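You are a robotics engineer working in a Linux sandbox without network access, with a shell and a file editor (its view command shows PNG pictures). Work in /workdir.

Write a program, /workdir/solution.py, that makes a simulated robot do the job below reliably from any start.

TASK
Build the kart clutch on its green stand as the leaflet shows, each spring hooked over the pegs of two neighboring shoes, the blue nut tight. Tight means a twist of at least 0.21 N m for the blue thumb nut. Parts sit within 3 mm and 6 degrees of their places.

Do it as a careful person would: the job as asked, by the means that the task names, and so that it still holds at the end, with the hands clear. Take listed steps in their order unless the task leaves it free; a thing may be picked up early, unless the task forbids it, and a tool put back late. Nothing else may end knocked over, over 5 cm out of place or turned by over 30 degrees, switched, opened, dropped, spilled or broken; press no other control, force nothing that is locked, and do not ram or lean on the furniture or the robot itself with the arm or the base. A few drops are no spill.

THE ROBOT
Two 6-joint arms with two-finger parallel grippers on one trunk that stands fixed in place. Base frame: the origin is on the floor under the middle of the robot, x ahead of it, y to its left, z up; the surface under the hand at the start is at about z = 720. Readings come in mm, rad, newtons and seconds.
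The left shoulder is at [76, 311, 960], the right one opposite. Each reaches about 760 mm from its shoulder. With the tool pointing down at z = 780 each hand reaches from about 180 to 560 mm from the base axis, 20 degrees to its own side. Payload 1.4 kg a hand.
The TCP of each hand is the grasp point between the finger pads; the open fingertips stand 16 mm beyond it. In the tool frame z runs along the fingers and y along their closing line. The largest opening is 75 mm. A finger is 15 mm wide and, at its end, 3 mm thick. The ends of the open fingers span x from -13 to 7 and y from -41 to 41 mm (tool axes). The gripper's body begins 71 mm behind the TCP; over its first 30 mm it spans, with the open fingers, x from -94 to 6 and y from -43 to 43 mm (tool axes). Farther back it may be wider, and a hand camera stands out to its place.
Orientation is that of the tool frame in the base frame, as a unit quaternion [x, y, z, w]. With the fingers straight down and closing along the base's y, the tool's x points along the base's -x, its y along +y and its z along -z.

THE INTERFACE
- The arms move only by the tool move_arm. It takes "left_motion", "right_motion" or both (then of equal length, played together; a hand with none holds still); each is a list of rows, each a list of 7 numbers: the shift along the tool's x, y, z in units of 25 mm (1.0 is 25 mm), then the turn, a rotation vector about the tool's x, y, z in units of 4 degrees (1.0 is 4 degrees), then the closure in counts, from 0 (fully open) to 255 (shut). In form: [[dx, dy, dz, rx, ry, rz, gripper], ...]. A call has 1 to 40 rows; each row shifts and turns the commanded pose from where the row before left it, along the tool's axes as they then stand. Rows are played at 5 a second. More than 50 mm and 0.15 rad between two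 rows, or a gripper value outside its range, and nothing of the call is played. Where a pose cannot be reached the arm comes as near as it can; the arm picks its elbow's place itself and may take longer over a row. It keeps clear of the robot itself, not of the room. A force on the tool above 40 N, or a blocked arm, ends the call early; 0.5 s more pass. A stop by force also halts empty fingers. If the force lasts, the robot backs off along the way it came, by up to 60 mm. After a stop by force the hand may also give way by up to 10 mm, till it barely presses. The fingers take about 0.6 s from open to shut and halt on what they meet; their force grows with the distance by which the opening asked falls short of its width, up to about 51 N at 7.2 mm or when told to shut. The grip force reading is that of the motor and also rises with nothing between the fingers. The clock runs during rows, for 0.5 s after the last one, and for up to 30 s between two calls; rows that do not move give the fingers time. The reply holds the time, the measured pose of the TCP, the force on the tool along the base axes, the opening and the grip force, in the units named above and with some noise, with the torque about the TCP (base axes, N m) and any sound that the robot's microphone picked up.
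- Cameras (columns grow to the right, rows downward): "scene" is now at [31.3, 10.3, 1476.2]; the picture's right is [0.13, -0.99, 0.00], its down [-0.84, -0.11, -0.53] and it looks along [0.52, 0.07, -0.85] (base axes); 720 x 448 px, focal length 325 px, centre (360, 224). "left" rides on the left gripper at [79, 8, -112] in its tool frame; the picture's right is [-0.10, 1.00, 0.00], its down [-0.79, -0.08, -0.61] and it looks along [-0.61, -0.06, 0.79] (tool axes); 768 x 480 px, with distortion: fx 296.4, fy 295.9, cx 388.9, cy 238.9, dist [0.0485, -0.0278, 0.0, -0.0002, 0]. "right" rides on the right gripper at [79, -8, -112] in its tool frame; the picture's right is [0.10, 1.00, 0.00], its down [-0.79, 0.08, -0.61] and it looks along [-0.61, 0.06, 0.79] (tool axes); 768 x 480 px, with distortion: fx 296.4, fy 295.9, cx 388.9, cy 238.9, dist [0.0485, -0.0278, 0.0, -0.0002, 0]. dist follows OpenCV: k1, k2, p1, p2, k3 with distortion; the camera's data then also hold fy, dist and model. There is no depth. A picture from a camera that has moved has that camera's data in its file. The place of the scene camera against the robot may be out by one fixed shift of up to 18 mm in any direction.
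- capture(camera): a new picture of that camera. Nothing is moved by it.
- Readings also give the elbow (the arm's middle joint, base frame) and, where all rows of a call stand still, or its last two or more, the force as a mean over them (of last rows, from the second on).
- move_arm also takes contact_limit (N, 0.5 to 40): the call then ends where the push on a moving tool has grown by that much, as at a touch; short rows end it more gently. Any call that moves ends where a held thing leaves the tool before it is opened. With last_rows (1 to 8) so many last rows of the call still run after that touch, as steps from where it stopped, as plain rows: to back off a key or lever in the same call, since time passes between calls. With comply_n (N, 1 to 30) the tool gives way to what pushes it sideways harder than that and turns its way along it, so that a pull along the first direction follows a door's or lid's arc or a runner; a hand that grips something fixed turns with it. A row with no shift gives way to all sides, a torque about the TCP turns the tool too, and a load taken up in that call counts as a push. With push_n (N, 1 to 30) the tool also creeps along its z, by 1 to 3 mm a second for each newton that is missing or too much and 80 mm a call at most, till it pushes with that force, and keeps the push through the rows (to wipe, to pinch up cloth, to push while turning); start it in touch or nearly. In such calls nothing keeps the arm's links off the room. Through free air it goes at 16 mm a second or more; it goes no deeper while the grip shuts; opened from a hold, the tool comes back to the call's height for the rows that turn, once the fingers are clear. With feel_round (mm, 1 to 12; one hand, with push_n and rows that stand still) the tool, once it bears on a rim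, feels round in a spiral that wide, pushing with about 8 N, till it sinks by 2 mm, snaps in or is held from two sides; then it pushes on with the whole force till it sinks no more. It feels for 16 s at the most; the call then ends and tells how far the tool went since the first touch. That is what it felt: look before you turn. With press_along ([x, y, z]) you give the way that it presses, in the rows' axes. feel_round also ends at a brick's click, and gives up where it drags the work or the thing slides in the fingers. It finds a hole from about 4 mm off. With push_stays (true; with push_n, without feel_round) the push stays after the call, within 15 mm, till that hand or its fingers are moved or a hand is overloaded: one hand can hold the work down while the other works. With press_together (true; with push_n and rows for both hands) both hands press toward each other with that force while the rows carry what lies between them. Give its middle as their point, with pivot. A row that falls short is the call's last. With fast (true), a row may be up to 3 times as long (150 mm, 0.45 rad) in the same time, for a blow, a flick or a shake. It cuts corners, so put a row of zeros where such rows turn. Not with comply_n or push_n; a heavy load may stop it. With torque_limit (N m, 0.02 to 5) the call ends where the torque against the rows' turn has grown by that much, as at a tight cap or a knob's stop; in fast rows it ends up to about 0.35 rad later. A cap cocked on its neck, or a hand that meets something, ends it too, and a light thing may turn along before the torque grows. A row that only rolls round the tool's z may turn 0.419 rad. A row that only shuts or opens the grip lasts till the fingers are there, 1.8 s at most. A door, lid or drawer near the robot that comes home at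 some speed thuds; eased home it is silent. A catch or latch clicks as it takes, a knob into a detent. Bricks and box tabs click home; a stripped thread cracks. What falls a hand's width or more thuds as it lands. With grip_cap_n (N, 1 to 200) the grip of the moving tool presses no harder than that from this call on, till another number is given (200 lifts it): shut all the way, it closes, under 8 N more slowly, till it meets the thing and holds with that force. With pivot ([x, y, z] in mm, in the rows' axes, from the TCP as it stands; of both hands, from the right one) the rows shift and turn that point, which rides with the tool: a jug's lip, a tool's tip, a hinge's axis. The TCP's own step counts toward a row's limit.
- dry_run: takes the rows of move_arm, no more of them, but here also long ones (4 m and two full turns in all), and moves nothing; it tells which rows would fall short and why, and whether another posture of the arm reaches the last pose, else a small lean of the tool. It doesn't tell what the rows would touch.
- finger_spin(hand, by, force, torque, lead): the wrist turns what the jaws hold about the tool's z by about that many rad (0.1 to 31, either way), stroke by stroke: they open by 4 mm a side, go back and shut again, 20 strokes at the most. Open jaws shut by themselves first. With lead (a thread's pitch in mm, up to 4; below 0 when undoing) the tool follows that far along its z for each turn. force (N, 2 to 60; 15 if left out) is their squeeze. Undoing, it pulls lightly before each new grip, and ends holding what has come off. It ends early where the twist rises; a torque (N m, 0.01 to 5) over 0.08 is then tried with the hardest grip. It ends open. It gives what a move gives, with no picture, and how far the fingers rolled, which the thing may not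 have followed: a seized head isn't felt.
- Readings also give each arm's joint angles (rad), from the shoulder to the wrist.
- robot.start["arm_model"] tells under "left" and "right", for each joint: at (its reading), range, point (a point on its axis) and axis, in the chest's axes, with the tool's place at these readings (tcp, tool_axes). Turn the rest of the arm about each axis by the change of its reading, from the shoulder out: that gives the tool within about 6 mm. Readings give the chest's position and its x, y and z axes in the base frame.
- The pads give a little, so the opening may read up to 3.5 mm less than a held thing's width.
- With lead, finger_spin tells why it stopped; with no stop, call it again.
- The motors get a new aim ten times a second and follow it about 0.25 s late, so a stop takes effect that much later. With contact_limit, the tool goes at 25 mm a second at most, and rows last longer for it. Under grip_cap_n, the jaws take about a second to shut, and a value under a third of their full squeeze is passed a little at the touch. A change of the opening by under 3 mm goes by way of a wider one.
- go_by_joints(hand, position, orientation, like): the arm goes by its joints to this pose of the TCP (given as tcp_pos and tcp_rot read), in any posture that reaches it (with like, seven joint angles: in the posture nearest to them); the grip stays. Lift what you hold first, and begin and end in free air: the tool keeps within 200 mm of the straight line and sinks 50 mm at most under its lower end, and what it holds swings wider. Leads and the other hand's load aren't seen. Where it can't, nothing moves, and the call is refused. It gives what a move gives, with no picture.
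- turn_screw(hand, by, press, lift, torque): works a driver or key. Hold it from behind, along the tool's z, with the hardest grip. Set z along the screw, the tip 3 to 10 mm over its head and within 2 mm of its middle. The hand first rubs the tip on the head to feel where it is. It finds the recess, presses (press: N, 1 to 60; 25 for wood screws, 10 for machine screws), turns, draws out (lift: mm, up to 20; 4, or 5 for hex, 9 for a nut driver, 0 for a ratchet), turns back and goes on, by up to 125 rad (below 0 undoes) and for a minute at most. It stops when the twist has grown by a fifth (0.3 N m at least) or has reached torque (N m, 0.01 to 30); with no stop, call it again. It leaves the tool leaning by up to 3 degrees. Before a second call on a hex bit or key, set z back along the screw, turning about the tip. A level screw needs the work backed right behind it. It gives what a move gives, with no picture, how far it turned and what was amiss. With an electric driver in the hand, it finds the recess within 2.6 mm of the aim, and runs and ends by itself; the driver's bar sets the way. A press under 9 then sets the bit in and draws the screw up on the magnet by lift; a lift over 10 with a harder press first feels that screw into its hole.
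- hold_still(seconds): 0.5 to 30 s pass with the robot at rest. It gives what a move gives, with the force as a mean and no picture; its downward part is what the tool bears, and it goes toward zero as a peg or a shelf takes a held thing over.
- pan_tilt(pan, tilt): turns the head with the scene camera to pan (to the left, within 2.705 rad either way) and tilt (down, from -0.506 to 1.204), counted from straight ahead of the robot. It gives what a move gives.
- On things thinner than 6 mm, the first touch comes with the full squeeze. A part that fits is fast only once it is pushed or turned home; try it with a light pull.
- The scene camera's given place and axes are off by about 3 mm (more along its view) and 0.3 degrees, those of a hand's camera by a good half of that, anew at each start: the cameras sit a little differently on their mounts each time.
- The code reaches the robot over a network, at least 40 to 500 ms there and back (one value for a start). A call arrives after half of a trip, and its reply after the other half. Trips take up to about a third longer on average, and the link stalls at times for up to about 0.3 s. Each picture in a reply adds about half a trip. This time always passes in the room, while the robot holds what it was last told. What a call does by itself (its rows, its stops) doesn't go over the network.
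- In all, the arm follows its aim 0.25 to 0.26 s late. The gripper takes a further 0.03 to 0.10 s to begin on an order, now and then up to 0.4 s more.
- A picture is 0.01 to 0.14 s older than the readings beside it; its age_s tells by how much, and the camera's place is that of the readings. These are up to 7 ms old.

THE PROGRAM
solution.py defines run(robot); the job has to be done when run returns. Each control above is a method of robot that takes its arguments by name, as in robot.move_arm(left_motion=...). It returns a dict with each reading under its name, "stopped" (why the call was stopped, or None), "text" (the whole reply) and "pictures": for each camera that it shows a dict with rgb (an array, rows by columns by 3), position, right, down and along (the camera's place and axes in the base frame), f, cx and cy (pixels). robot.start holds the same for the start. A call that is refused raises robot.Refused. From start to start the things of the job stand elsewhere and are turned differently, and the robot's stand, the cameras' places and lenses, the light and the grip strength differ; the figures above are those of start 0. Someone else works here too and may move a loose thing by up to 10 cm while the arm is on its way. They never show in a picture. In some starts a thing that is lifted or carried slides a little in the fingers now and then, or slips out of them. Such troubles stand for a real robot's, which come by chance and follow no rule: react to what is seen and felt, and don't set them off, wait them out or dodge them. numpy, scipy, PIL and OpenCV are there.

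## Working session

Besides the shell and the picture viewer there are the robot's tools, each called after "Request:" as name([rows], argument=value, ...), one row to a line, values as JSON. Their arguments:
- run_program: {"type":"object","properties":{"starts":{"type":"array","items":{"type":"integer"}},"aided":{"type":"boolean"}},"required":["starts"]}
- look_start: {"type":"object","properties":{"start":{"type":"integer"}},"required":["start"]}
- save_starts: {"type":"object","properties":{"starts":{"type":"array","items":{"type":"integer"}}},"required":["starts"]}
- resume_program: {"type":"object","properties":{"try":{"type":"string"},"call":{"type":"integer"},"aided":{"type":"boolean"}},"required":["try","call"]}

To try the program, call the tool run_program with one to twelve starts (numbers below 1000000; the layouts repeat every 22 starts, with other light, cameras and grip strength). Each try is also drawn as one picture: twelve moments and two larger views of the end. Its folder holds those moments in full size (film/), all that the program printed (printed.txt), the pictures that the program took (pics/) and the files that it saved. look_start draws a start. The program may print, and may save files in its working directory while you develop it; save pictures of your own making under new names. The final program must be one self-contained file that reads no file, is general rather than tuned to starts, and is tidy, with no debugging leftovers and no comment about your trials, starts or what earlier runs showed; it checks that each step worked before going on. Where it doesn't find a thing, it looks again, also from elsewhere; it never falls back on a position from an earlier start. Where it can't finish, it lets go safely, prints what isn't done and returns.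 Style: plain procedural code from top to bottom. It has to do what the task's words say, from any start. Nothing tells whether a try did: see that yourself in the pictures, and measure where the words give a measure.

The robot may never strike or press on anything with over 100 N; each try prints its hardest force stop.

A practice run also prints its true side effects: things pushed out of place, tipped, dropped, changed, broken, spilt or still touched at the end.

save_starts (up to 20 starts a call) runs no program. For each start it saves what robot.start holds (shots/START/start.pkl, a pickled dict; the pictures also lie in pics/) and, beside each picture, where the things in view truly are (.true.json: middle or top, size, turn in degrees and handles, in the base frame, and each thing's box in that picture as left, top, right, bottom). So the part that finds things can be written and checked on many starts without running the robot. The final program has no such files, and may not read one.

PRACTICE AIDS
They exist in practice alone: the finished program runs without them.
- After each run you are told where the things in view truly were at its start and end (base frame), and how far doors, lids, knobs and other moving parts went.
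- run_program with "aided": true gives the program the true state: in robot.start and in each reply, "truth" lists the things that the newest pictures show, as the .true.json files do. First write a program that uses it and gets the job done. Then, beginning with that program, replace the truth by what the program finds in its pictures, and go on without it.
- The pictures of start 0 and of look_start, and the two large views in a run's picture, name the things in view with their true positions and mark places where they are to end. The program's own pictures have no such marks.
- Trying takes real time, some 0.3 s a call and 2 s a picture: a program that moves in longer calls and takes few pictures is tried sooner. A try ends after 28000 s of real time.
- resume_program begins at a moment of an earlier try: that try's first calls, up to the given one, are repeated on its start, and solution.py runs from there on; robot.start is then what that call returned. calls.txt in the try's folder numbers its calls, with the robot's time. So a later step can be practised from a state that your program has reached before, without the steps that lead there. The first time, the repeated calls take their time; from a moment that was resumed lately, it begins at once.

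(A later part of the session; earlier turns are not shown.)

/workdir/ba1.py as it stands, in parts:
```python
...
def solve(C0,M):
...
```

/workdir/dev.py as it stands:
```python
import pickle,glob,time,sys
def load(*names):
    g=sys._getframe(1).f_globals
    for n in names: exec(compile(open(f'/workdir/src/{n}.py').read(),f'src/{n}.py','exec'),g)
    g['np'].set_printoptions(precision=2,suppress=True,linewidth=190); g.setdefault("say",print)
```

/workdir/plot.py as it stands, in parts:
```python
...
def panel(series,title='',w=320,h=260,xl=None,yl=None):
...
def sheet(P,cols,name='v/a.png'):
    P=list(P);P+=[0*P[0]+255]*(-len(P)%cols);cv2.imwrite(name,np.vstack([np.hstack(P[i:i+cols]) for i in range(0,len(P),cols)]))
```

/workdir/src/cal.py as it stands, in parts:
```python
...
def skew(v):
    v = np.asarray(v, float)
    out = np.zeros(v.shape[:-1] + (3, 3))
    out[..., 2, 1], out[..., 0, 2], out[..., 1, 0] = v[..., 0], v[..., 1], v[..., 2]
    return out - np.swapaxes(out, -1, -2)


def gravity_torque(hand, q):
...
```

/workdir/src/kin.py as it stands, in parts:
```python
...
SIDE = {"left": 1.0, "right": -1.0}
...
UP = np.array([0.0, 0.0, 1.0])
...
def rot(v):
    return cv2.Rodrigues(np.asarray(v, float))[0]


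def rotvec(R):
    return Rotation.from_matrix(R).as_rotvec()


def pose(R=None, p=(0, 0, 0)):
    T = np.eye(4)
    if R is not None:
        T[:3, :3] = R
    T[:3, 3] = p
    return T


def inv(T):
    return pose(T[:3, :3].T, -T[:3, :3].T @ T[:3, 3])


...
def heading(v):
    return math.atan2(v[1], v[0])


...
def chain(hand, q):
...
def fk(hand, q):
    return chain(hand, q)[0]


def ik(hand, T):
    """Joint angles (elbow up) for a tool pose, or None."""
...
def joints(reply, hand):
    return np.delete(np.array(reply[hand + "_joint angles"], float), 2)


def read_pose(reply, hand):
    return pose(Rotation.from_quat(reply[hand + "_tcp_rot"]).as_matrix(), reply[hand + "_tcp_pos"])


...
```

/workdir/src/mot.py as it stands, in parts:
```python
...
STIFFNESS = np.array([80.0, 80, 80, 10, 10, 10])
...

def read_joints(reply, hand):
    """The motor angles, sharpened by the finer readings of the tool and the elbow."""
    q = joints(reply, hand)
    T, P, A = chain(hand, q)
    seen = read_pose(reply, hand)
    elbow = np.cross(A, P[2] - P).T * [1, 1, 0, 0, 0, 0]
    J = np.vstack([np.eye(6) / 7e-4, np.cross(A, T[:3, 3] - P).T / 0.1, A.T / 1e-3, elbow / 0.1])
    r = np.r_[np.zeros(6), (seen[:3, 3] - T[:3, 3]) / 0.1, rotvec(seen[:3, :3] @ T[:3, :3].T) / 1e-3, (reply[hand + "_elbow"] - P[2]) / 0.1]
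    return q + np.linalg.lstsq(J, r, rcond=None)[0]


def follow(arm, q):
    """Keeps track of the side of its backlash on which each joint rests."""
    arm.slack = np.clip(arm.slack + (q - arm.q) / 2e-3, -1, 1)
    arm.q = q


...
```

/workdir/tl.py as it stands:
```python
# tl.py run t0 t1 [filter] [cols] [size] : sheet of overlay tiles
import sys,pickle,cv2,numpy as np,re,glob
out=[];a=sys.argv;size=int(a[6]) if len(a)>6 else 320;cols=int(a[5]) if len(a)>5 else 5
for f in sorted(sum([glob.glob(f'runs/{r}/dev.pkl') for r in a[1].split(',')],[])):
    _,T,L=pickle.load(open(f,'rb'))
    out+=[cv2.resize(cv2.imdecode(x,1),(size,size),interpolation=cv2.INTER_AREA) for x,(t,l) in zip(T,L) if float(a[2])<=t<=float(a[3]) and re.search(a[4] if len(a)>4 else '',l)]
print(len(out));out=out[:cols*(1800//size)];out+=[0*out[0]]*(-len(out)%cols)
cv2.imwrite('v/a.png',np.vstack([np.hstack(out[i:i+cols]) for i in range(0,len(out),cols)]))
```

View /workdir/v/a.png

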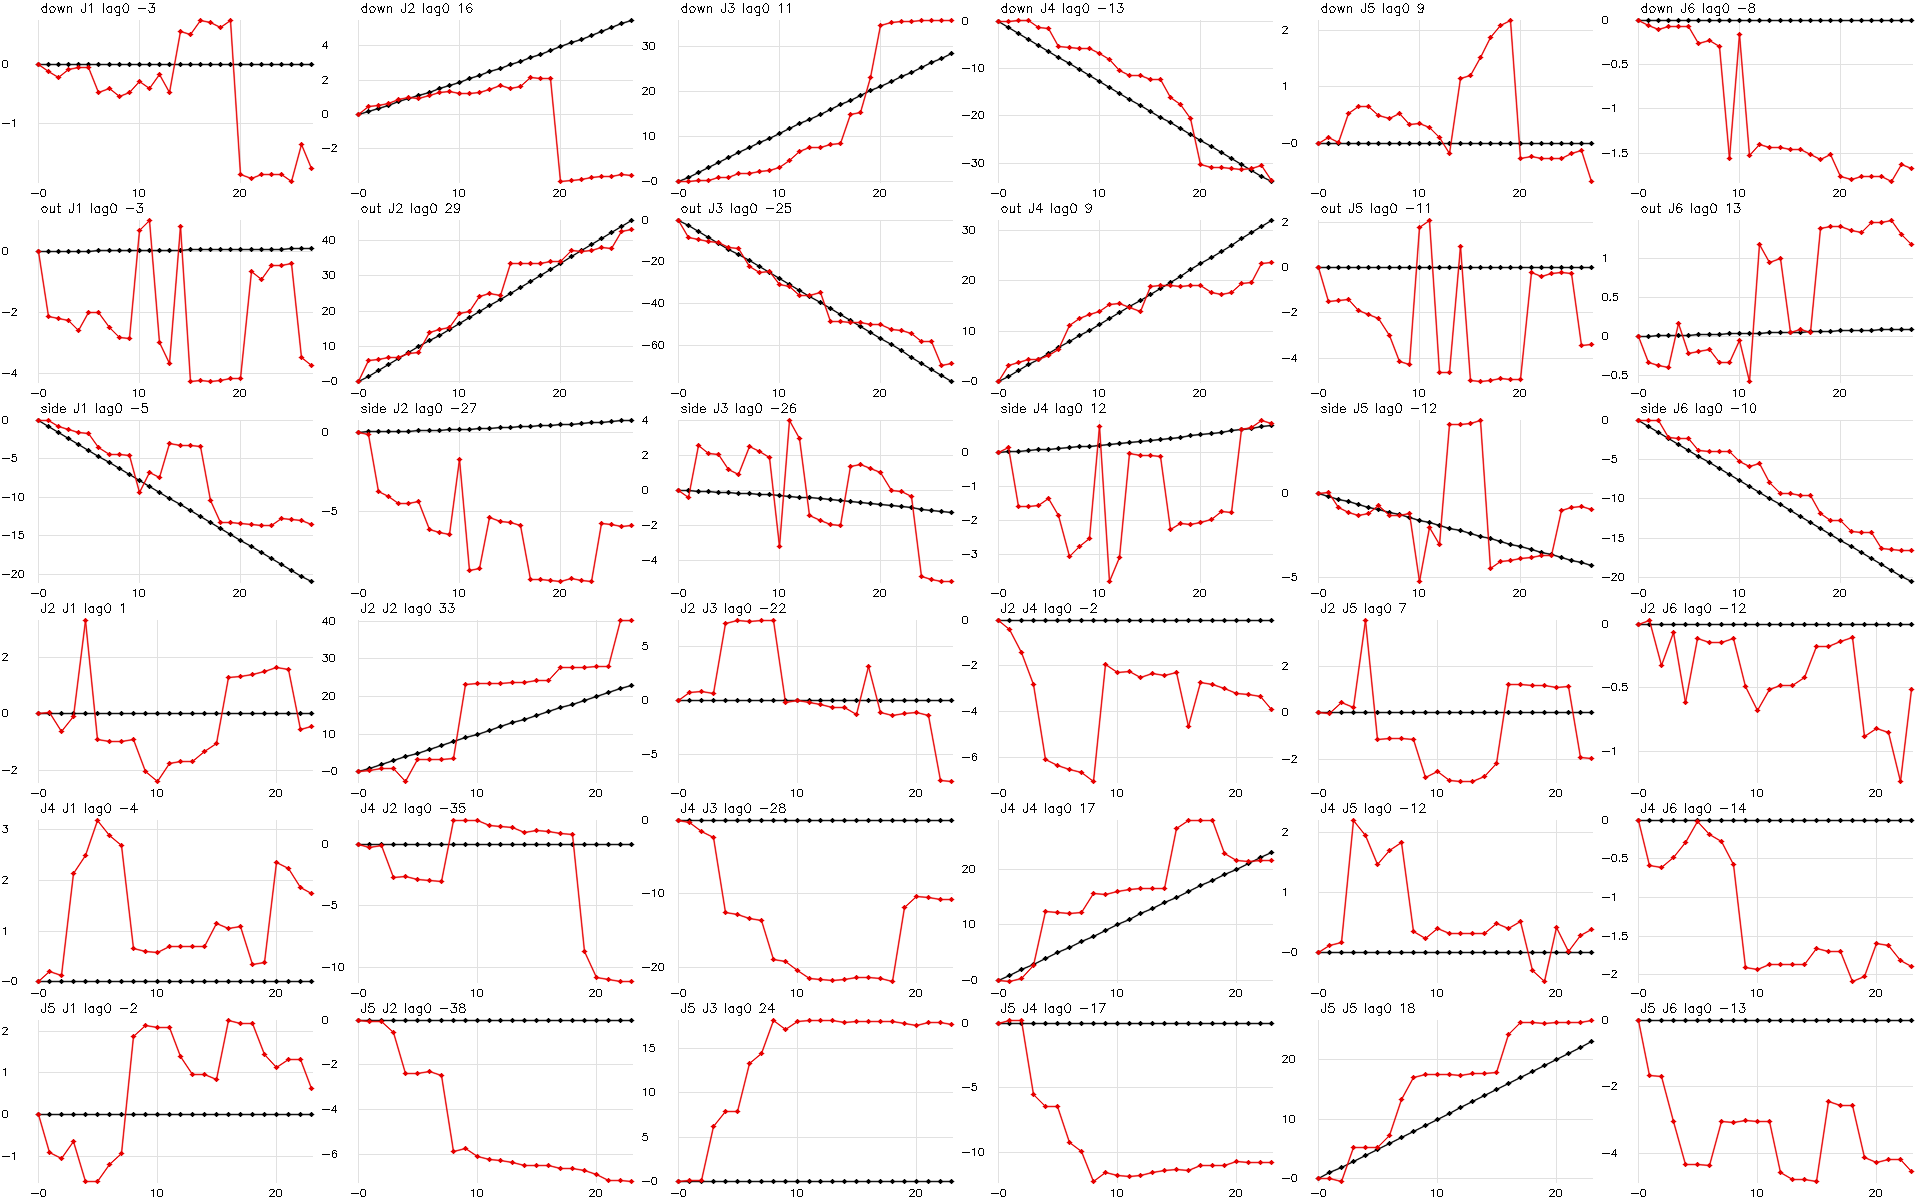

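```bash
cd /workdir && cat > t40.py <<'E'
import pickle,numpy as np
from plot import *
from dev import load
load('kin','cal','shape','hand','mot')
o=pickle.load(open('runs/012_start2/e2.pkl','rb'));P=[]
Z=rot(-UP*math.atan2(-200,390))
for n,R in o.items():
    k=np.arange(len(R))
    def tw(Q):
        T=[fk('left',q) for q in Q];return np.array([np.r_[Z@(t[:3,3]-T[0][:3,3]),Z@rotvec(t[:3,:3]@T[0][:3,:3].T)*1e3] for t in T])
    a,b=tw(R[:,:6]),tw(R[:,6:])
    for j in range(6): P.append(panel([(k,a[:,j],'k-'),(k,b[:,j],'r-')],f'{n} '+'rad tan z rr rt rz'.split()[j],h=200))
sheet(P,6)
C,_=pickle.load(open('runs/012_start2/calls.pkl','rb'))
for c in C[40:56]: r=c[3];print(r['t'],r['left_tcp_pos'],r['left_tcp_rot'],r['left_joint angles'],r['left_elbow'],r['left_ft_force'],np.round(c[2]['left_motion'][-1],3))
E
python3 t40.py
```

```text
39.2 [449.9, 101.0, 902.4] [0.233, 0.969, -0.021, 0.083] [0.471, 0.693, 0.0, 1.183, 1.094, 1.571, 0.0] [229.3, 215.5, 1161.3] [-10.6, 4.7, -2.8] [-0.01 -0.    0.    0.    0.    0.    0.  ]
40.0 [450.3, 100.8, 902.8] [0.233, 0.969, -0.021, 0.083] [0.471, 0.695, 0.0, 1.18, 1.096, 1.569, 0.0] [229.3, 215.5, 1161.3] [-9.9, 5.5, -2.6] [-0.01 -0.    0.   -0.   -0.    0.    0.  ]
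40.8 [450.1, 100.9, 902.3] [0.233, 0.969, -0.021, 0.082] [0.471, 0.695, 0.0, 1.18, 1.098, 1.569, 0.0] [229.3, 215.5, 1161.3] [-9.7, 4.0, -2.0] [-0.01 -0.    0.   -0.   -0.   -0.    0.  ]
41.6 [451.3, 100.8, 902.2] [0.232, 0.969, -0.021, 0.083] [0.471, 0.7, 0.0, 1.175, 1.098, 1.569, 0.0] [227.9, 212.1, 1159.8] [-9.9, 5.0, -2.6] [-0.01 -0.    0.   -0.   -0.   -0.    0.  ]
42.4 [451.3, 100.7, 902.1] [0.233, 0.969, -0.02, 0.082] [0.471, 0.7, 0.0, 1.173, 1.1, 1.569, 0.0] [227.9, 212.1, 1159.8] [-9.6, 4.8, -2.8] [-0.01 -0.    0.    0.    0.   -0.    0.  ]
43.2 [451.7, 99.8, 901.4] [0.233, 0.969, -0.02, 0.082] [0.473, 0.705, 0.0, 1.168, 1.1, 1.569, 0.002] [231.9, 215.0, 1160.9] [-10.2, 4.3, -2.3] [-0.01 -0.    0.   -0.    0.    0.    0.  ]
44.0 [452.0, 100.0, 900.9] [0.233, 0.969, -0.02, 0.082] [0.471, 0.707, 0.0, 1.168, 1.1, 1.569, 0.002] [231.9, 215.0, 1160.9] [-9.7, 4.8, -2.3] [-0.01 -0.    0.    0.    0.    0.    0.  ]
44.8 [452.0, 99.9, 900.6] [0.233, 0.969, -0.02, 0.082] [0.471, 0.707, 0.0, 1.166, 1.1, 1.569, 0.002] [229.5, 212.0, 1161.2] [-10.2, 4.2, -3.7] [-0.01 -0.    0.    0.   -0.    0.    0.  ]
45.6 [453.4, 99.6, 901.1] [0.232, 0.969, -0.021, 0.083] [0.471, 0.71, 0.0, 1.159, 1.101, 1.569, 0.0] [234.7, 213.6, 1159.0] [-9.9, 5.1, -2.3] [-0.01 -0.    0.    0.   -0.   -0.    0.  ]
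46.4 [453.3, 99.6, 901.1] [0.232, 0.969, -0.021, 0.083] [0.471, 0.71, 0.0, 1.159, 1.101, 1.569, 0.0] [234.7, 213.6, 1159.0] [-10.7, 4.5, -3.1] [-0.01 -0.    0.   -0.   -0.    0.    0.  ]
47.2 [453.4, 99.6, 901.2] [0.232, 0.969, -0.021, 0.083] [0.471, 0.71, 0.0, 1.159, 1.101, 1.569, 0.0] [234.7, 213.6, 1159.0] [-9.7, 5.1, -2.6] [-0.01 -0.    0.    0.    0.   -0.    0.  ]
48.0 [453.5, 99.5, 901.2] [0.232, 0.969, -0.021, 0.083] [0.471, 0.71, 0.0, 1.159, 1.101, 1.569, 0.002] [234.7, 213.6, 1159.0] [-9.6, 4.3, -2.3] [-0.01 -0.    0.   -0.    0.    0.    0.  ]
48.8 [453.6, 99.4, 901.2] [0.232, 0.969, -0.021, 0.083] [0.471, 0.71, 0.0, 1.157, 1.101, 1.569, 0.002] [234.7, 213.6, 1159.0] [-8.9, 4.3, -2.1] [-0.01 -0.    0.   -0.   -0.   -0.    0.  ]
49.6 [453.6, 99.4, 901.2] [0.232, 0.969, -0.021, 0.083] [0.471, 0.71, 0.0, 1.157, 1.101, 1.569, 0.002] [234.7, 213.6, 1159.0] [-9.0, 4.1, -1.9] [-0.01 -0.    0.   -0.   -0.   -0.    0.  ]
50.5 [454.5, 99.0, 900.4] [0.232, 0.969, -0.021, 0.083] [0.471, 0.716, 0.0, 1.154, 1.101, 1.569, 0.002] [234.2, 210.4, 1159.6] [-10.3, 5.9, -3.4] [-0.01 -0.    0.    0.    0.    0.    0.  ]
51.3 [454.6, 99.0, 900.4] [0.232, 0.969, -0.021, 0.084] [0.469, 0.716, 0.0, 1.154, 1.101, 1.569, 0.002] [234.2, 210.4, 1159.6] [-10.3, 5.5, -3.1] [-0.01 -0.    0.   -0.    0.    0.    0.  ]
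```

View /workdir/v/a.png

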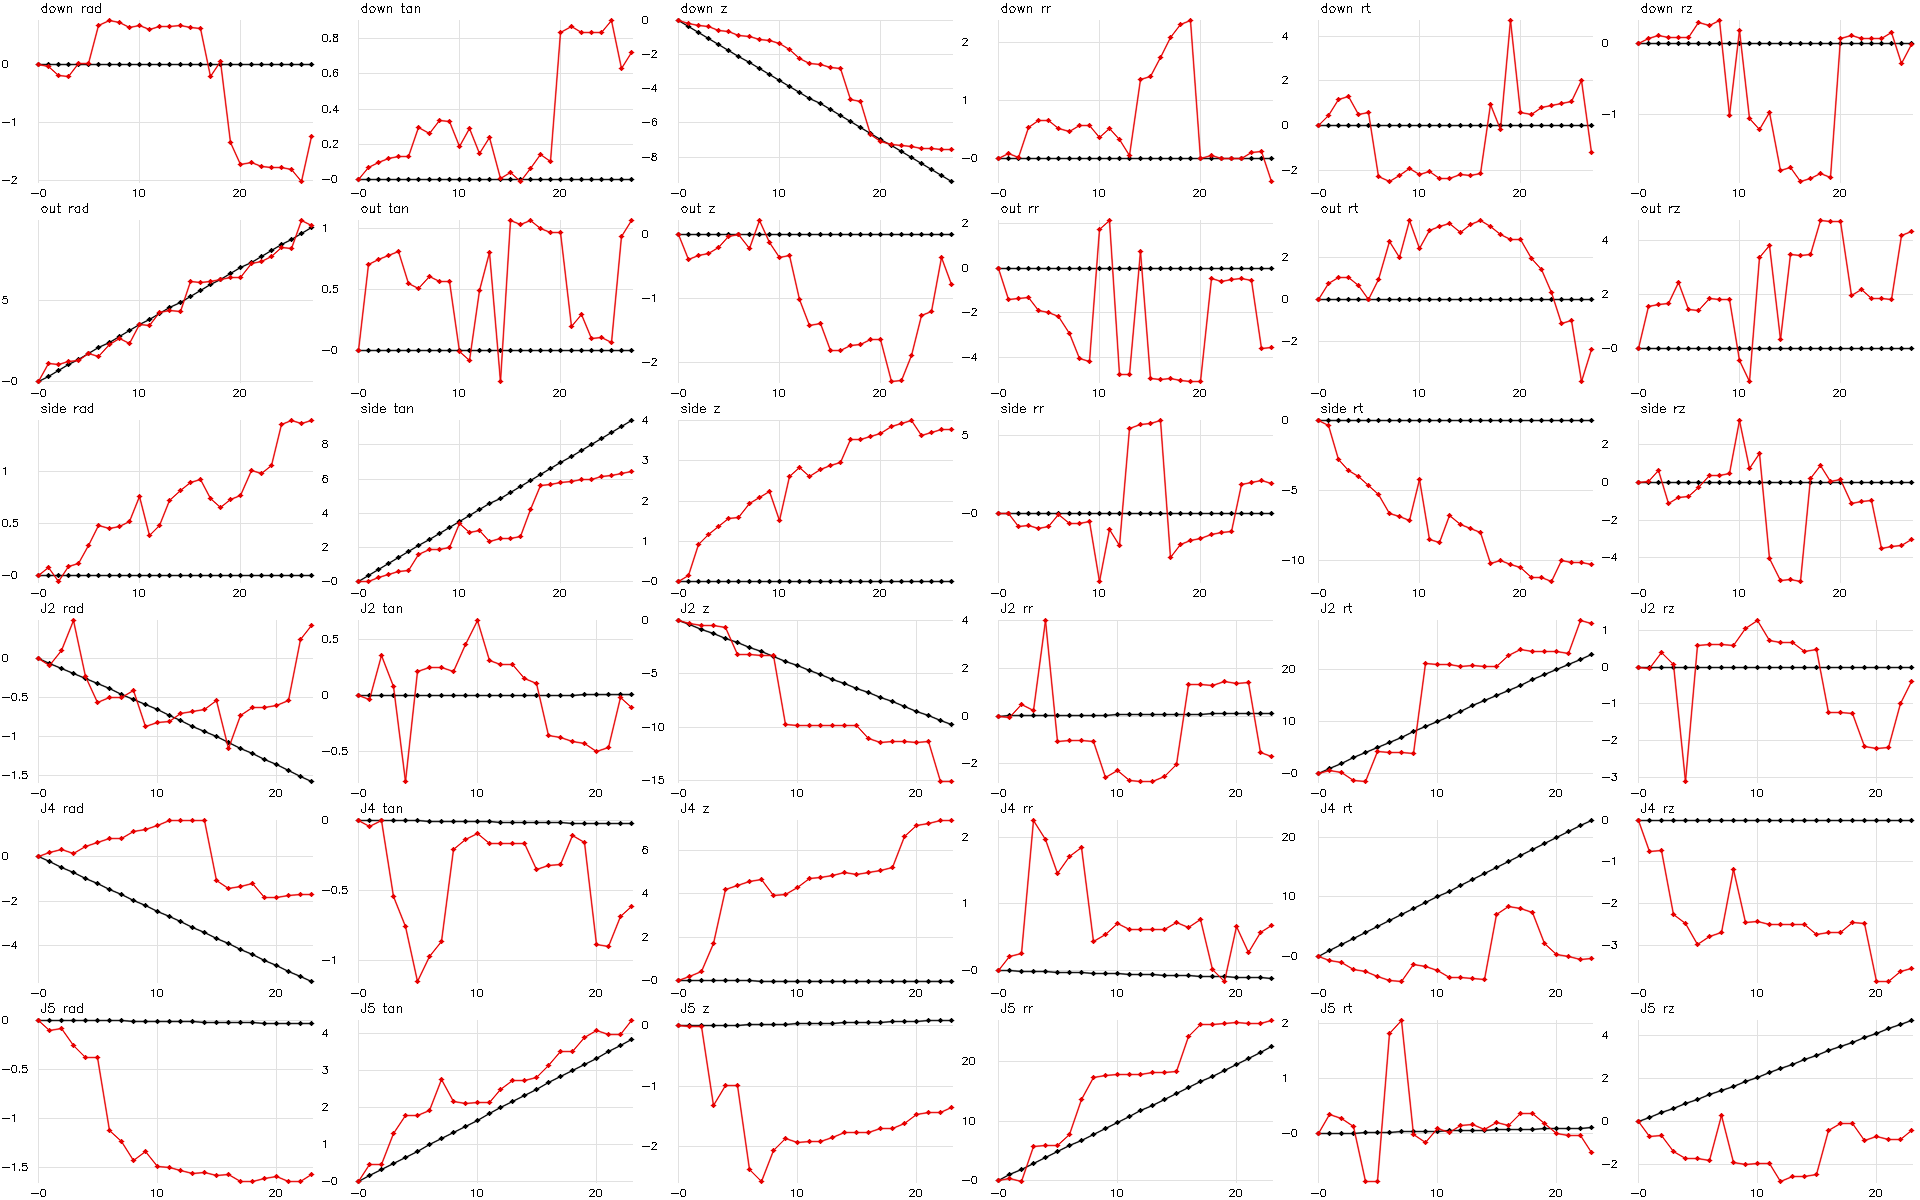

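```bash
cd /workdir && python3 - <<'E'
s=open('src/mot.py').read()
old=s[s.index('def read_joints'):s.index('def follow')]
new='''def read_joints(reply, hand):
    """The motor angles, sharpened by the finer reading of the tool's place."""
    q = joints(reply, hand)
    T, P, A = chain(hand, q)
    seen = read_pose(reply, hand)
    J = np.vstack([np.eye(6) / 7e-4, np.cross(A, T[:3, 3] - P).T / 0.1, A.T / 1e-3])
    r = np.r_[np.zeros(6), (seen[:3, 3] - T[:3, 3]) / 0.1, rotvec(seen[:3, :3] @ T[:3, :3].T) / 1e-3]
    return q + np.linalg.lstsq(J, r, rcond=None)[0]


'''
open('src/mot.py','w').write(s.replace(old,new))
E
cat > t39.py <<'E'
import pickle,numpy as np
from plot import *
from dev import load
load('kin','cal','shape','hand','mot')
C,_=pickle.load(open('runs/012_start2/calls.pkl','rb'));P=[]
seg=[];cur=[]
for c in C:
    if len(c[2]['left_motion'])==1: cur.append(np.r_[c[4]['left'],read_joints(c[3],'left')])
    elif cur: seg.append(cur);cur=[]
seg.append(cur)
for n,R in zip('down out side J2 J4 J5'.split(),seg):
    R=np.array(R);k=np.arange(len(R))
    for j in range(6): P.append(panel([(k,(R[:,j]-R[0,j])*1e3,'k-'),(k,(R[:,6+j]-R[0,6+j])*1e3,'r-')],f'{n} J{j+1} lag0 {(R[0,j]-R[0,6+j])*1e3:.0f}',h=200))
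sheet(P,6)
d=np.array([read_joints(c[3],'left')-joints(c[3],'left') for c in C]);print(d.mean(0)*1e3,d.std(0)*1e3)
d=np.array([read_pose(c[3],'left')[:3,3]-fk('left',joints(c[3],'left'))[:3,3] for c in C]);print(d.mean(0),d.std(0))
E
python3 t39.py
```

```text
[ 0.14  0.02 -0.08 -0.07 -0.01 -0.12] [0.55 0.58 0.4  0.42 0.37 0.36]
[ 0.02 -0.07  0.01] [0.22 0.3  0.32]
```

View /workdir/v/a.png

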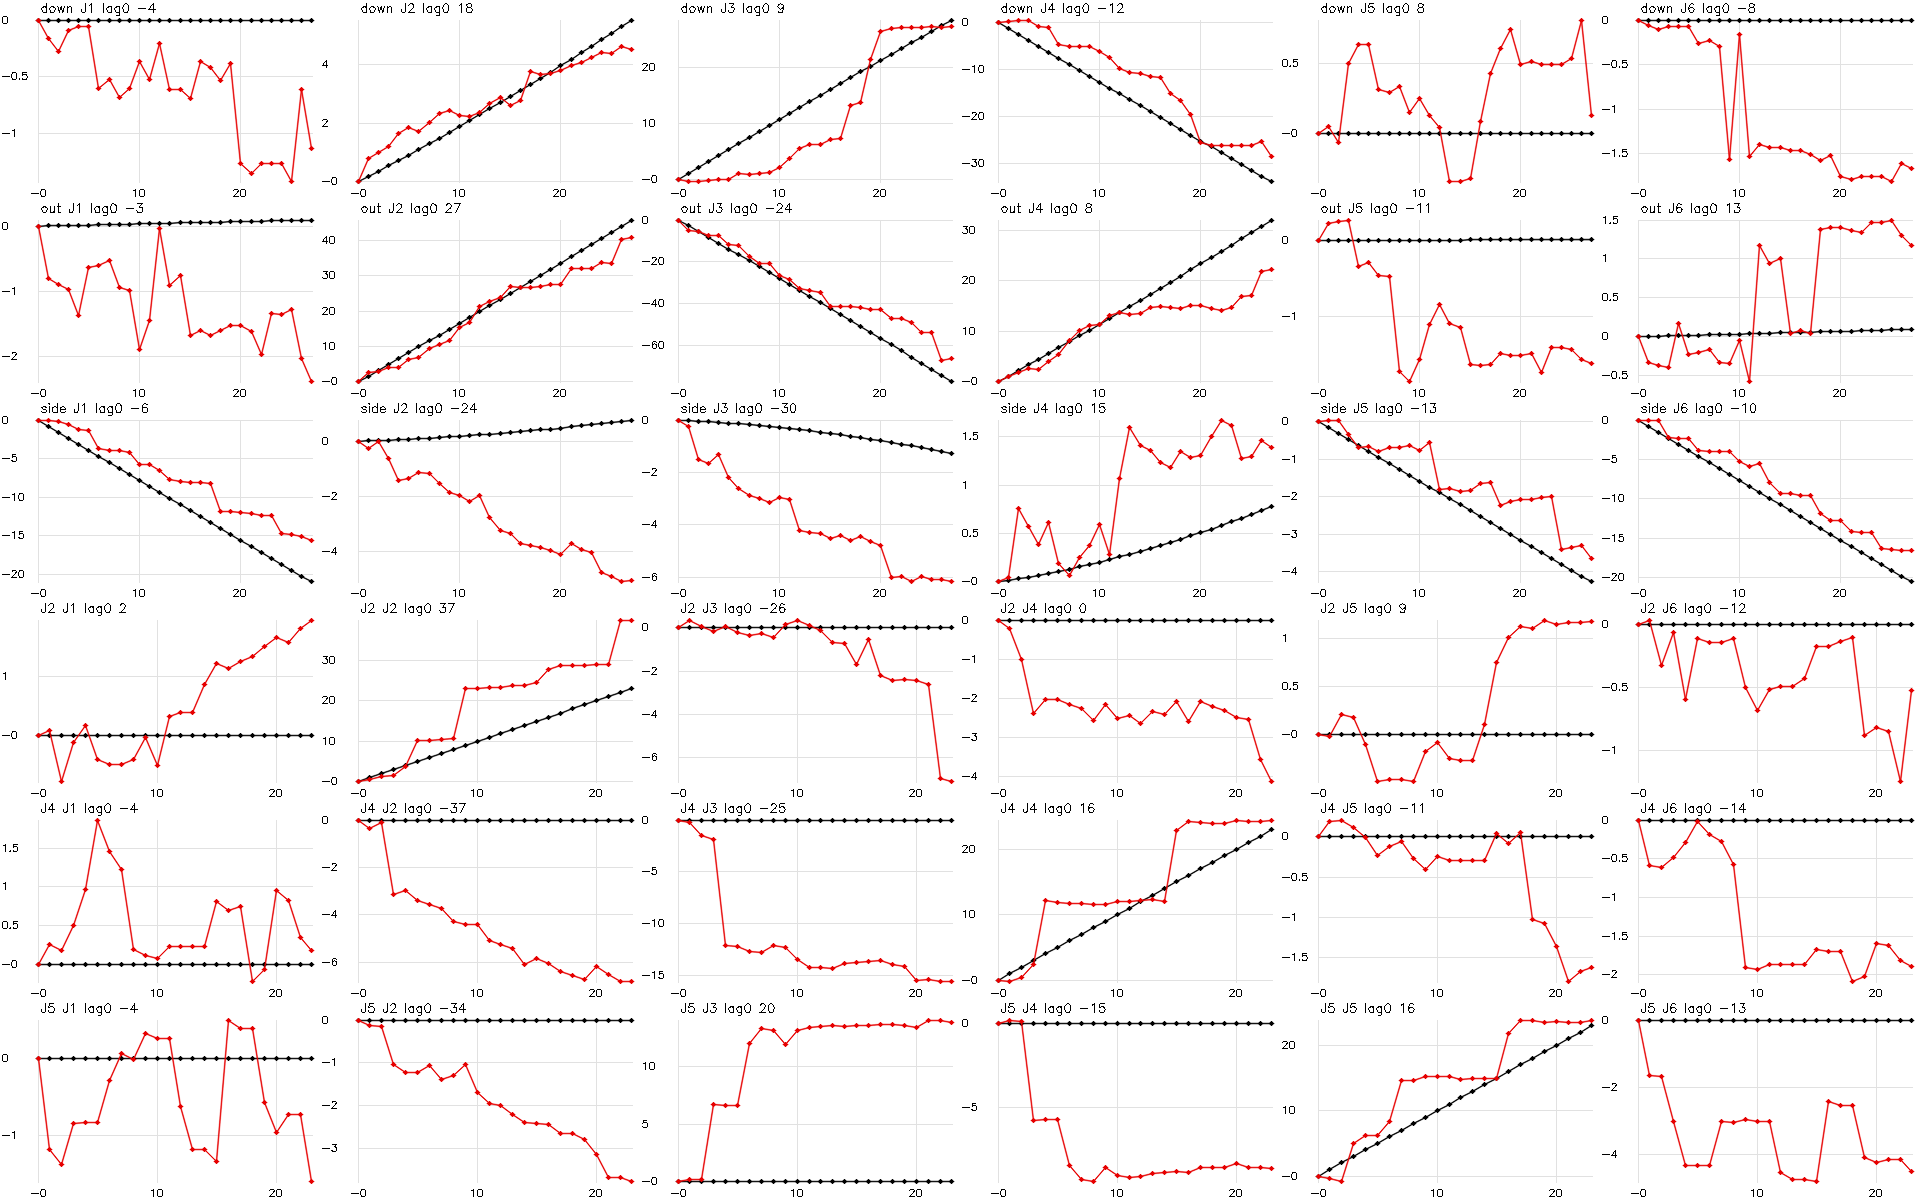

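```bash
cd /workdir && cat > t41.py <<'E'
import pickle,glob,numpy as np,sys
from plot import *
from dev import load
load('kin','cal','shape','hand','mot')
P=[]
def data(f,hand):
    C,D=pickle.load(open(f+'/calls.pkl','rb'))
    D=[d for d in D if d[0]==hand and d[8] and d[6]<2]
    Q={};last=None
    for c in C:
        if c[1]=='move_arm':
            q=read_joints(c[3],hand)
            if hand+'_motion' in c[2] and last is not None: Q.setdefault(tuple(np.round(c[4][hand],7)),(last,q))
            last=q
    return [(d,*Q[tuple(np.round(d[3],7))]) for d in D if tuple(np.round(d[3],7)) in Q]
for r,(f,hand) in enumerate([('runs/011_start11','left'),('runs/011_start11','right'),('runs/011_start2','left')]):
    D=data(f,hand)
    for useE in (0,1,2):
        A=[];b=[];idx=[]
        for i,(d,q0,q) in enumerate(D):
            T,Pp,Ax=chain(hand,q);g=gravity_torque(hand,q)
            J=np.vstack([np.cross(Ax,T[:3,3]-Pp).T,Ax.T]);Ji=np.linalg.inv(J)
            tw=np.eye(6);tw[:3,3:]=-skew(T[:3,3]-[400,0,850]);E=Ji@tw
            give=J[2]*1e-3*d[6]/STIFFNESS
            for j in range(6):
                if abs(q[j]-q0[j])>0.01:
                    a=np.zeros(30);a[j]=d[5][j];a[6+j]=d[5][j]*abs(g[j]);a[12+j]=g[j]
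                    if useE: a[18:24]=E[j]
                    if useE>1: a[24:30]=E[j]*i/len(D)
                    A.append(a);b.append(d[3][j]-q[j]-give[j]);idx.append((i,j,d[5][j],d[9],abs(q[j]-q0[j])))
        A=np.array(A);b=np.array(b);idx=np.array(idx)
        x=np.linalg.solve(A.T@A+np.diag([1e-6]*6+[1e-1]*12+[1e-12]*12),A.T@b);res=(b-A@x)*1e3
        print(f,hand,useE,'rms',np.array([res[idx[:,1]==j].std() for j in range(6)]));print('   c',x[:6]*1e3,'load',x[6:12]*1e3,'g',x[12:18]*1e3,'E',x[18:21],x[21:24]*1e3,x[24:27],x[27:]*1e3)
        if useE==1 and r<2:
            for j in range(6): P.append(panel([(idx[m,0],res[m],c,np.clip(idx[m,3]//4,1,4)) for c,m in (('r',(idx[:,1]==j)&(idx[:,2]>0)),('b',(idx[:,1]==j)&(idx[:,2]<0)))],f'{f[5:]} {hand} J{j+1} res vs drive no'))
            for j in range(6): P.append(panel([(np.log10(idx[m,4]/idx[m,3]*5),(res*idx[:,2])[m],c,np.clip(idx[m,3]//4,1,4)) for c,m in (('r',(idx[:,1]==j)&(idx[:,2]>0)),('b',(idx[:,1]==j)&(idx[:,2]<0)))],f'J{j+1} extra lag vs log speed'))
sheet(P,6)
E
python3 t41.py
```

```text
runs/011_start11 left 0 rms [1.84 3.12 5.76 4.89 3.66 3.02]
   c [ 5.51  4.81  5.85 13.7  14.82 16.61] load [ 0.    2.24  2.22  9.45 12.06  1.07] g [  0.    -0.2   -1.02  -1.17 -11.92  -0.89] E [0. 0. 0.] [0. 0. 0.] [0. 0. 0.] [0. 0. 0.]
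runs/011_start11 left 1 rms [1.7  3.08 5.68 4.79 3.57 2.88]
   c [ 5.64  5.06  4.9  13.73 14.68 16.5 ] load [ 0.    2.21  2.41  9.52 12.82  0.87] g [  0.    -0.3   -0.56  -1.41 -12.41  -0.89] E [-0.16 -0.74 -0.06] [ 1.28 -1.76 -2.9 ] [0. 0. 0.] [0. 0. 0.]
runs/011_start11 left 2 rms [1.54 2.67 4.94 4.66 3.49 2.87]
   c [ 5.77  5.46  0.96 13.54 14.62 16.57] load [ 0.    2.16  3.25  9.96 13.38  0.63] g [  0.    -0.34  -0.45  -2.18 -13.03  -0.64] E [-0.88 -0.1  -0.32] [ 1.39 -0.56 -3.91] [ 1.44 -1.51  0.47] [-0.25 -2.21  1.67]
runs/011_start11 right 0 rms [2.87 4.75 8.96 8.5  4.87 4.3 ]
   c [ 8.14  8.39 -4.42 14.3  11.46 15.68] load [ 0.    2.16  3.67  7.46 16.27  0.81] g [  0.    -1.07   1.01  -5.15 -32.32  -0.62] E [0. 0. 0.] [0. 0. 0.] [0. 0. 0.] [0. 0. 0.]
runs/011_start11 right 1 rms [2.31 4.12 8.54 7.08 3.49 4.38]
   c [ 6.81  6.09 -6.46 13.68 12.22 15.36] load [ 0.    2.4   4.13  8.01 14.66  1.74] g [  0.    -0.31  -1.3    3.13 -26.09  -0.41] E [ 0.21 -1.31  0.5 ] [-1.78 -5.56 -3.97] [0. 0. 0.] [0. 0. 0.]
runs/011_start11 right 2 rms [1.54 2.94 5.02 5.43 3.09 3.94]
   c [ 6.86  4.56 -4.38 14.08 12.75 15.03] load [ 0.    2.5   3.87  7.75 12.16  1.63] g [  0.    -0.31  -0.89   2.66 -24.61  -0.56] E [ 1.52 -0.47  1.36] [ 0.26 -4.82 -3.58] [-1.34 -1.44 -1.23] [-3.27 -6.15 -1.  ]
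runs/011_start2 left 0 rms [3.28 3.71 6.35 6.11 2.59 4.3 ]
   c [ 7.57  3.29  2.77 13.12 12.01 15.  ] load [ 0.    2.51  2.9   8.58 14.06  0.48] g [  0.    -0.79  -0.11  -4.84 -15.31  -1.15] E [0. 0. 0.] [0. 0. 0.] [0. 0. 0.] [0. 0. 0.]
runs/011_start2 left 1 rms [3.32 3.45 6.35 5.99 2.55 4.25]
   c [ 8.02  1.74  3.37 12.4  11.73 15.21] load [ 0.    2.67  2.78 10.71 14.33  0.28] g [  0.    -0.67  -0.62   1.18 -15.23  -1.  ] E [0.64 0.77 0.09] [-0.9  -1.6   1.58] [0. 0. 0.] [0. 0. 0.]
runs/011_start2 left 2 rms [2.72 3.41 6.16 5.55 2.09 4.42]
   c [ 7.85  0.95  4.14 11.75 12.1  15.06] load [ 0.    2.74  2.63 14.98 11.85  0.2 ] g [  0.    -0.49  -0.08   3.32 -13.    -0.88] E [0.09 0.53 0.75] [ 1.53 -3.06 -1.55] [ 3.15 -0.03  1.59] [-11.84  -3.33   8.5 ]
```

View /workdir/v/a.png

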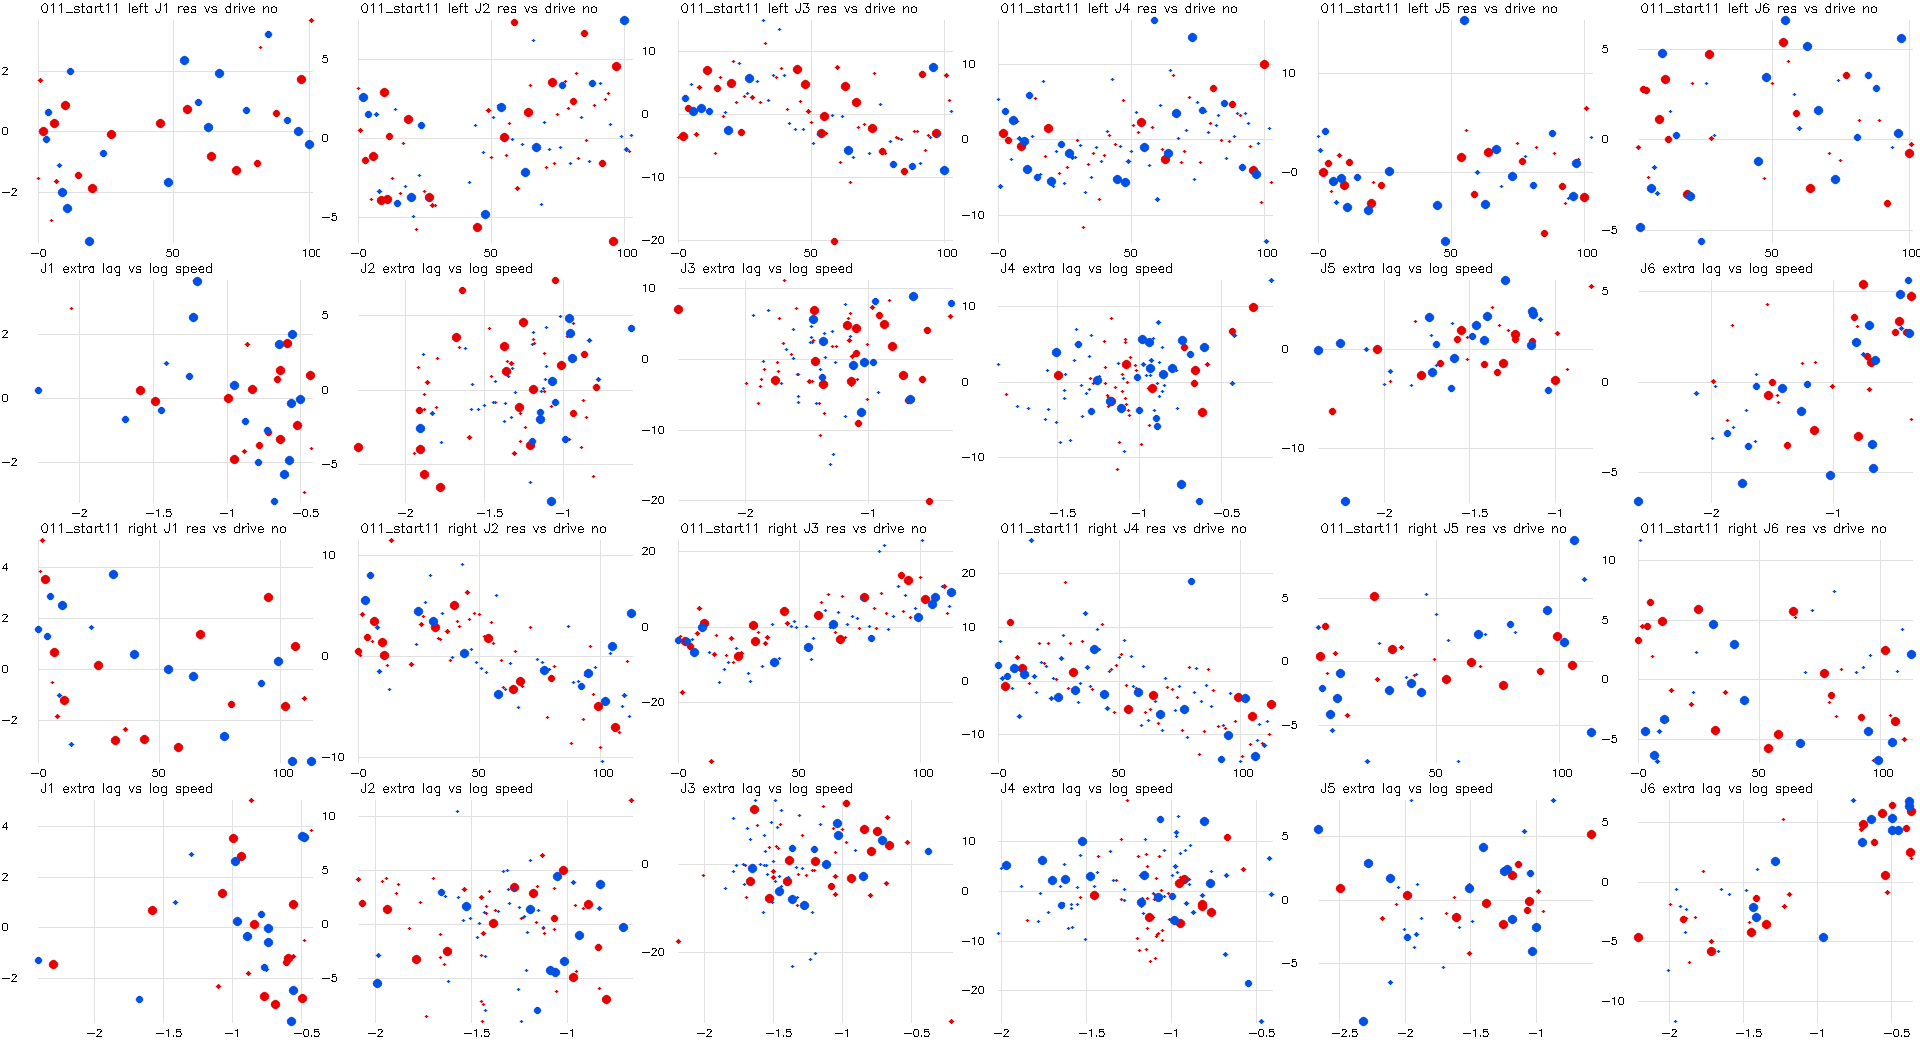

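```bash
cd /workdir && cat > t42.py <<'E'
import pickle,glob,numpy as np,sys
from dev import load
load('kin','cal','shape','hand','mot')
def data(f,hand,mode):
    C,D=pickle.load(open(f+'/calls.pkl','rb'))
    D=[d for d in D if d[0]==hand and d[8] and d[6]<2]
    Q={};last=None;T=None
    def comp(T,rows,mode):
        for r in rows:
            r=np.array(r[:6])
            if isinstance(mode,int): r=np.round(r,mode)
            T=T@pose(rot(np.radians(r[3:]*4)),r[:3]*25)
        return T
    for c in C:
        if c[1]=='move_arm':
            q=read_joints(c[3],hand)
            if hand+'_motion' in c[2]:
                if T is None: T=fk(hand,c[4][hand])@inv(comp(np.eye(4),c[2][hand+'_motion'],None))
                T=comp(T,c[2][hand+'_motion'],mode)
                if last is not None: Q.setdefault(tuple(np.round(c[4][hand],7)),(last,q,ik(hand,T),c[0]))
            last=q
    return [(d,*Q[tuple(np.round(d[3],7))]) for d in D if tuple(np.round(d[3],7)) in Q]
C0=np.array([6.5,5,3,13.5,13,14])*1e-3;K0=np.array([0,2.4,3,9,13,0])*1e-3;M0=np.array([0,-.3,-.6,0,-17,0])*1e-3
def kf(D,hand,qp,qr,rs=1):
    x=np.zeros(18);P=np.diag(np.r_[[.5]*3,[2e-3]*3,[.15]*6,np.array([0,.4,.8,3,8,0])*1e-3]**2);out=[]
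    for d,q0,q,aim,n in D:
        T,Pp,Ax=chain(hand,q);g=gravity_torque(hand,q)
        J=np.vstack([np.cross(Ax,T[:3,3]-Pp).T,Ax.T]);Ji=np.linalg.inv(J)
        tw=np.eye(6);tw[:3,3:]=-skew(T[:3,3]-[400,0,850]);E=Ji@tw
        fr=d[5]*(C0+K0*abs(g));H=np.c_[E,np.diag(fr),np.diag(g)]
        P=P+np.diag(np.r_[[qp]*3,[qr]*3,np.zeros(12)]**2)*d[9]/6
        r=aim-q-fr-M0*g-J[2]*1e-3*d[6]/STIFFNESS-H@x
        m=abs(q-q0)>0.006
        az=heading(T[:3,3]-[60,300*SIDE[hand],0]);Z=rot(-UP*az)
        if d[9]<9: out.append(np.r_[Z@(J@r)[:3],r*1e3])
        R=(np.array([1.5,2.5,3.5,4,3,3.5])*1e-3*rs*(1.5 if d[9]>8 else 1))**2*np.where(m,1,9)
        K=P@H.T@np.linalg.inv(H@P@H.T+np.diag(R));x=x+K@r;P=P-K@H@P
    return np.array(out)
for mode in (None,4,3):
  S=[(data(f,h,mode),h) for f,h in [('runs/011_start11','left'),('runs/011_start11','right'),('runs/011_start2','left')]]
  for qp,qr in ((0,0),(.05,2e-4),(.1,3e-4),(.2,5e-4),(.3,1e-3),(.5,2e-3)):
    o=np.vstack([kf(D,h,qp,qr) for D,h in S]);print(mode,qp,qr,np.sqrt((o**2).mean(0)),1.48*np.median(abs(o),0)[:3])
E
python3 t42.py
```

```text
None 0 0 [1.43 1.25 1.81 2.64 4.47 7.42 6.29 2.8  3.1 ] [1.29 1.29 1.38]
None 0.05 0.0002 [1.39 1.16 1.81 2.45 3.8  5.75 4.86 2.63 3.04] [1.13 1.2  1.43]
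None 0.1 0.0003 [1.38 1.12 1.81 2.42 3.83 5.75 4.86 2.64 3.06] [1.02 1.21 1.43]
None 0.2 0.0005 [1.36 1.11 1.82 2.42 3.93 5.84 4.95 2.67 3.11] [1.12 1.27 1.46]
None 0.3 0.001 [1.34 1.12 1.83 2.41 4.04 5.97 5.14 2.79 3.17] [1.07 1.34 1.36]
None 0.5 0.002 [1.36 1.13 1.87 2.41 4.19 6.17 5.46 2.99 3.28] [1.15 1.29 1.43]
4 0 0 [1.43 1.25 1.81 2.64 4.48 7.46 6.31 2.79 3.1 ] [1.31 1.3  1.38]
4 0.05 0.0002 [1.39 1.16 1.81 2.45 3.8  5.75 4.86 2.63 3.04] [1.13 1.2  1.44]
4 0.1 0.0003 [1.38 1.12 1.81 2.42 3.83 5.75 4.87 2.64 3.06] [1.02 1.21 1.44]
4 0.2 0.0005 [1.36 1.11 1.82 2.42 3.93 5.84 4.96 2.67 3.11] [1.12 1.27 1.45]
4 0.3 0.001 [1.34 1.12 1.83 2.41 4.04 5.97 5.14 2.79 3.17] [1.07 1.33 1.35]
4 0.5 0.002 [1.36 1.13 1.87 2.41 4.19 6.17 5.46 2.99 3.28] [1.16 1.29 1.44]
3 0 0 [1.43 1.28 1.82 2.66 4.22 7.   6.14 2.69 3.2 ] [1.32 1.38 1.3 ]
3 0.05 0.0002 [1.4  1.17 1.82 2.46 3.79 5.72 4.86 2.61 3.07] [1.12 1.17 1.42]
3 0.1 0.0003 [1.38 1.13 1.82 2.42 3.82 5.73 4.86 2.63 3.08] [1.07 1.19 1.42]
3 0.2 0.0005 [1.36 1.12 1.82 2.42 3.93 5.82 4.95 2.67 3.12] [1.12 1.29 1.45]
3 0.3 0.001 [1.34 1.12 1.83 2.41 4.04 5.95 5.14 2.78 3.17] [1.09 1.36 1.38]
3 0.5 0.002 [1.36 1.14 1.87 2.4  4.19 6.16 5.46 2.99 3.28] [1.17 1.27 1.44]
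```

```bash
cd /workdir && ls shots/1 shots/1/pics 2>/dev/null | head; head -c 700 shots/1/pics/*scene.true.json; python3 tl.py '011_start11' 428 900 'stand' 5 384
```

```text
shots/1:
pics
start.pkl

shots/1/pics:
000_left.json
000_left.png
000_left.true.json
000_right.json
000_right.png
{"time_s": 0.0, "things": [{"name": "black spacer", "centre": [481.0, 612.0, 724.0], "size": [30.0, 30.0, 8.0], "yaw": 101.0, "tilt": 0, "foot_top_z": [720.0, 728.0], "box": [208, 137, 220, 147]}, {"name": "drive plate", "centre": [563.0, 324.0, 729.0], "size": [96.0, 96.0, 18.0], "yaw": 25.0, "tilt": 0, "foot_top_z": [720.0, 738.0], "box": [310, 155, 332, 163]}, {"name": "clutch shoe", "centre": [518.0, -308.0, 732.0], "size": [32.0, 64.0, 24.0], "yaw": 53.0, "tilt": 0, "foot_top_z": [720.0, 744.0], "box": [551, 220, 575, 240]}, {"name": "brass weight", "centre": [361.0, 86.0, 732.0], "size": [9.0, 9.0, 25.0], "yaw": 114.0, "tilt": 0, "foot_top_z": [720.0, 745.0]}, {"name": "red spring", "c33
```

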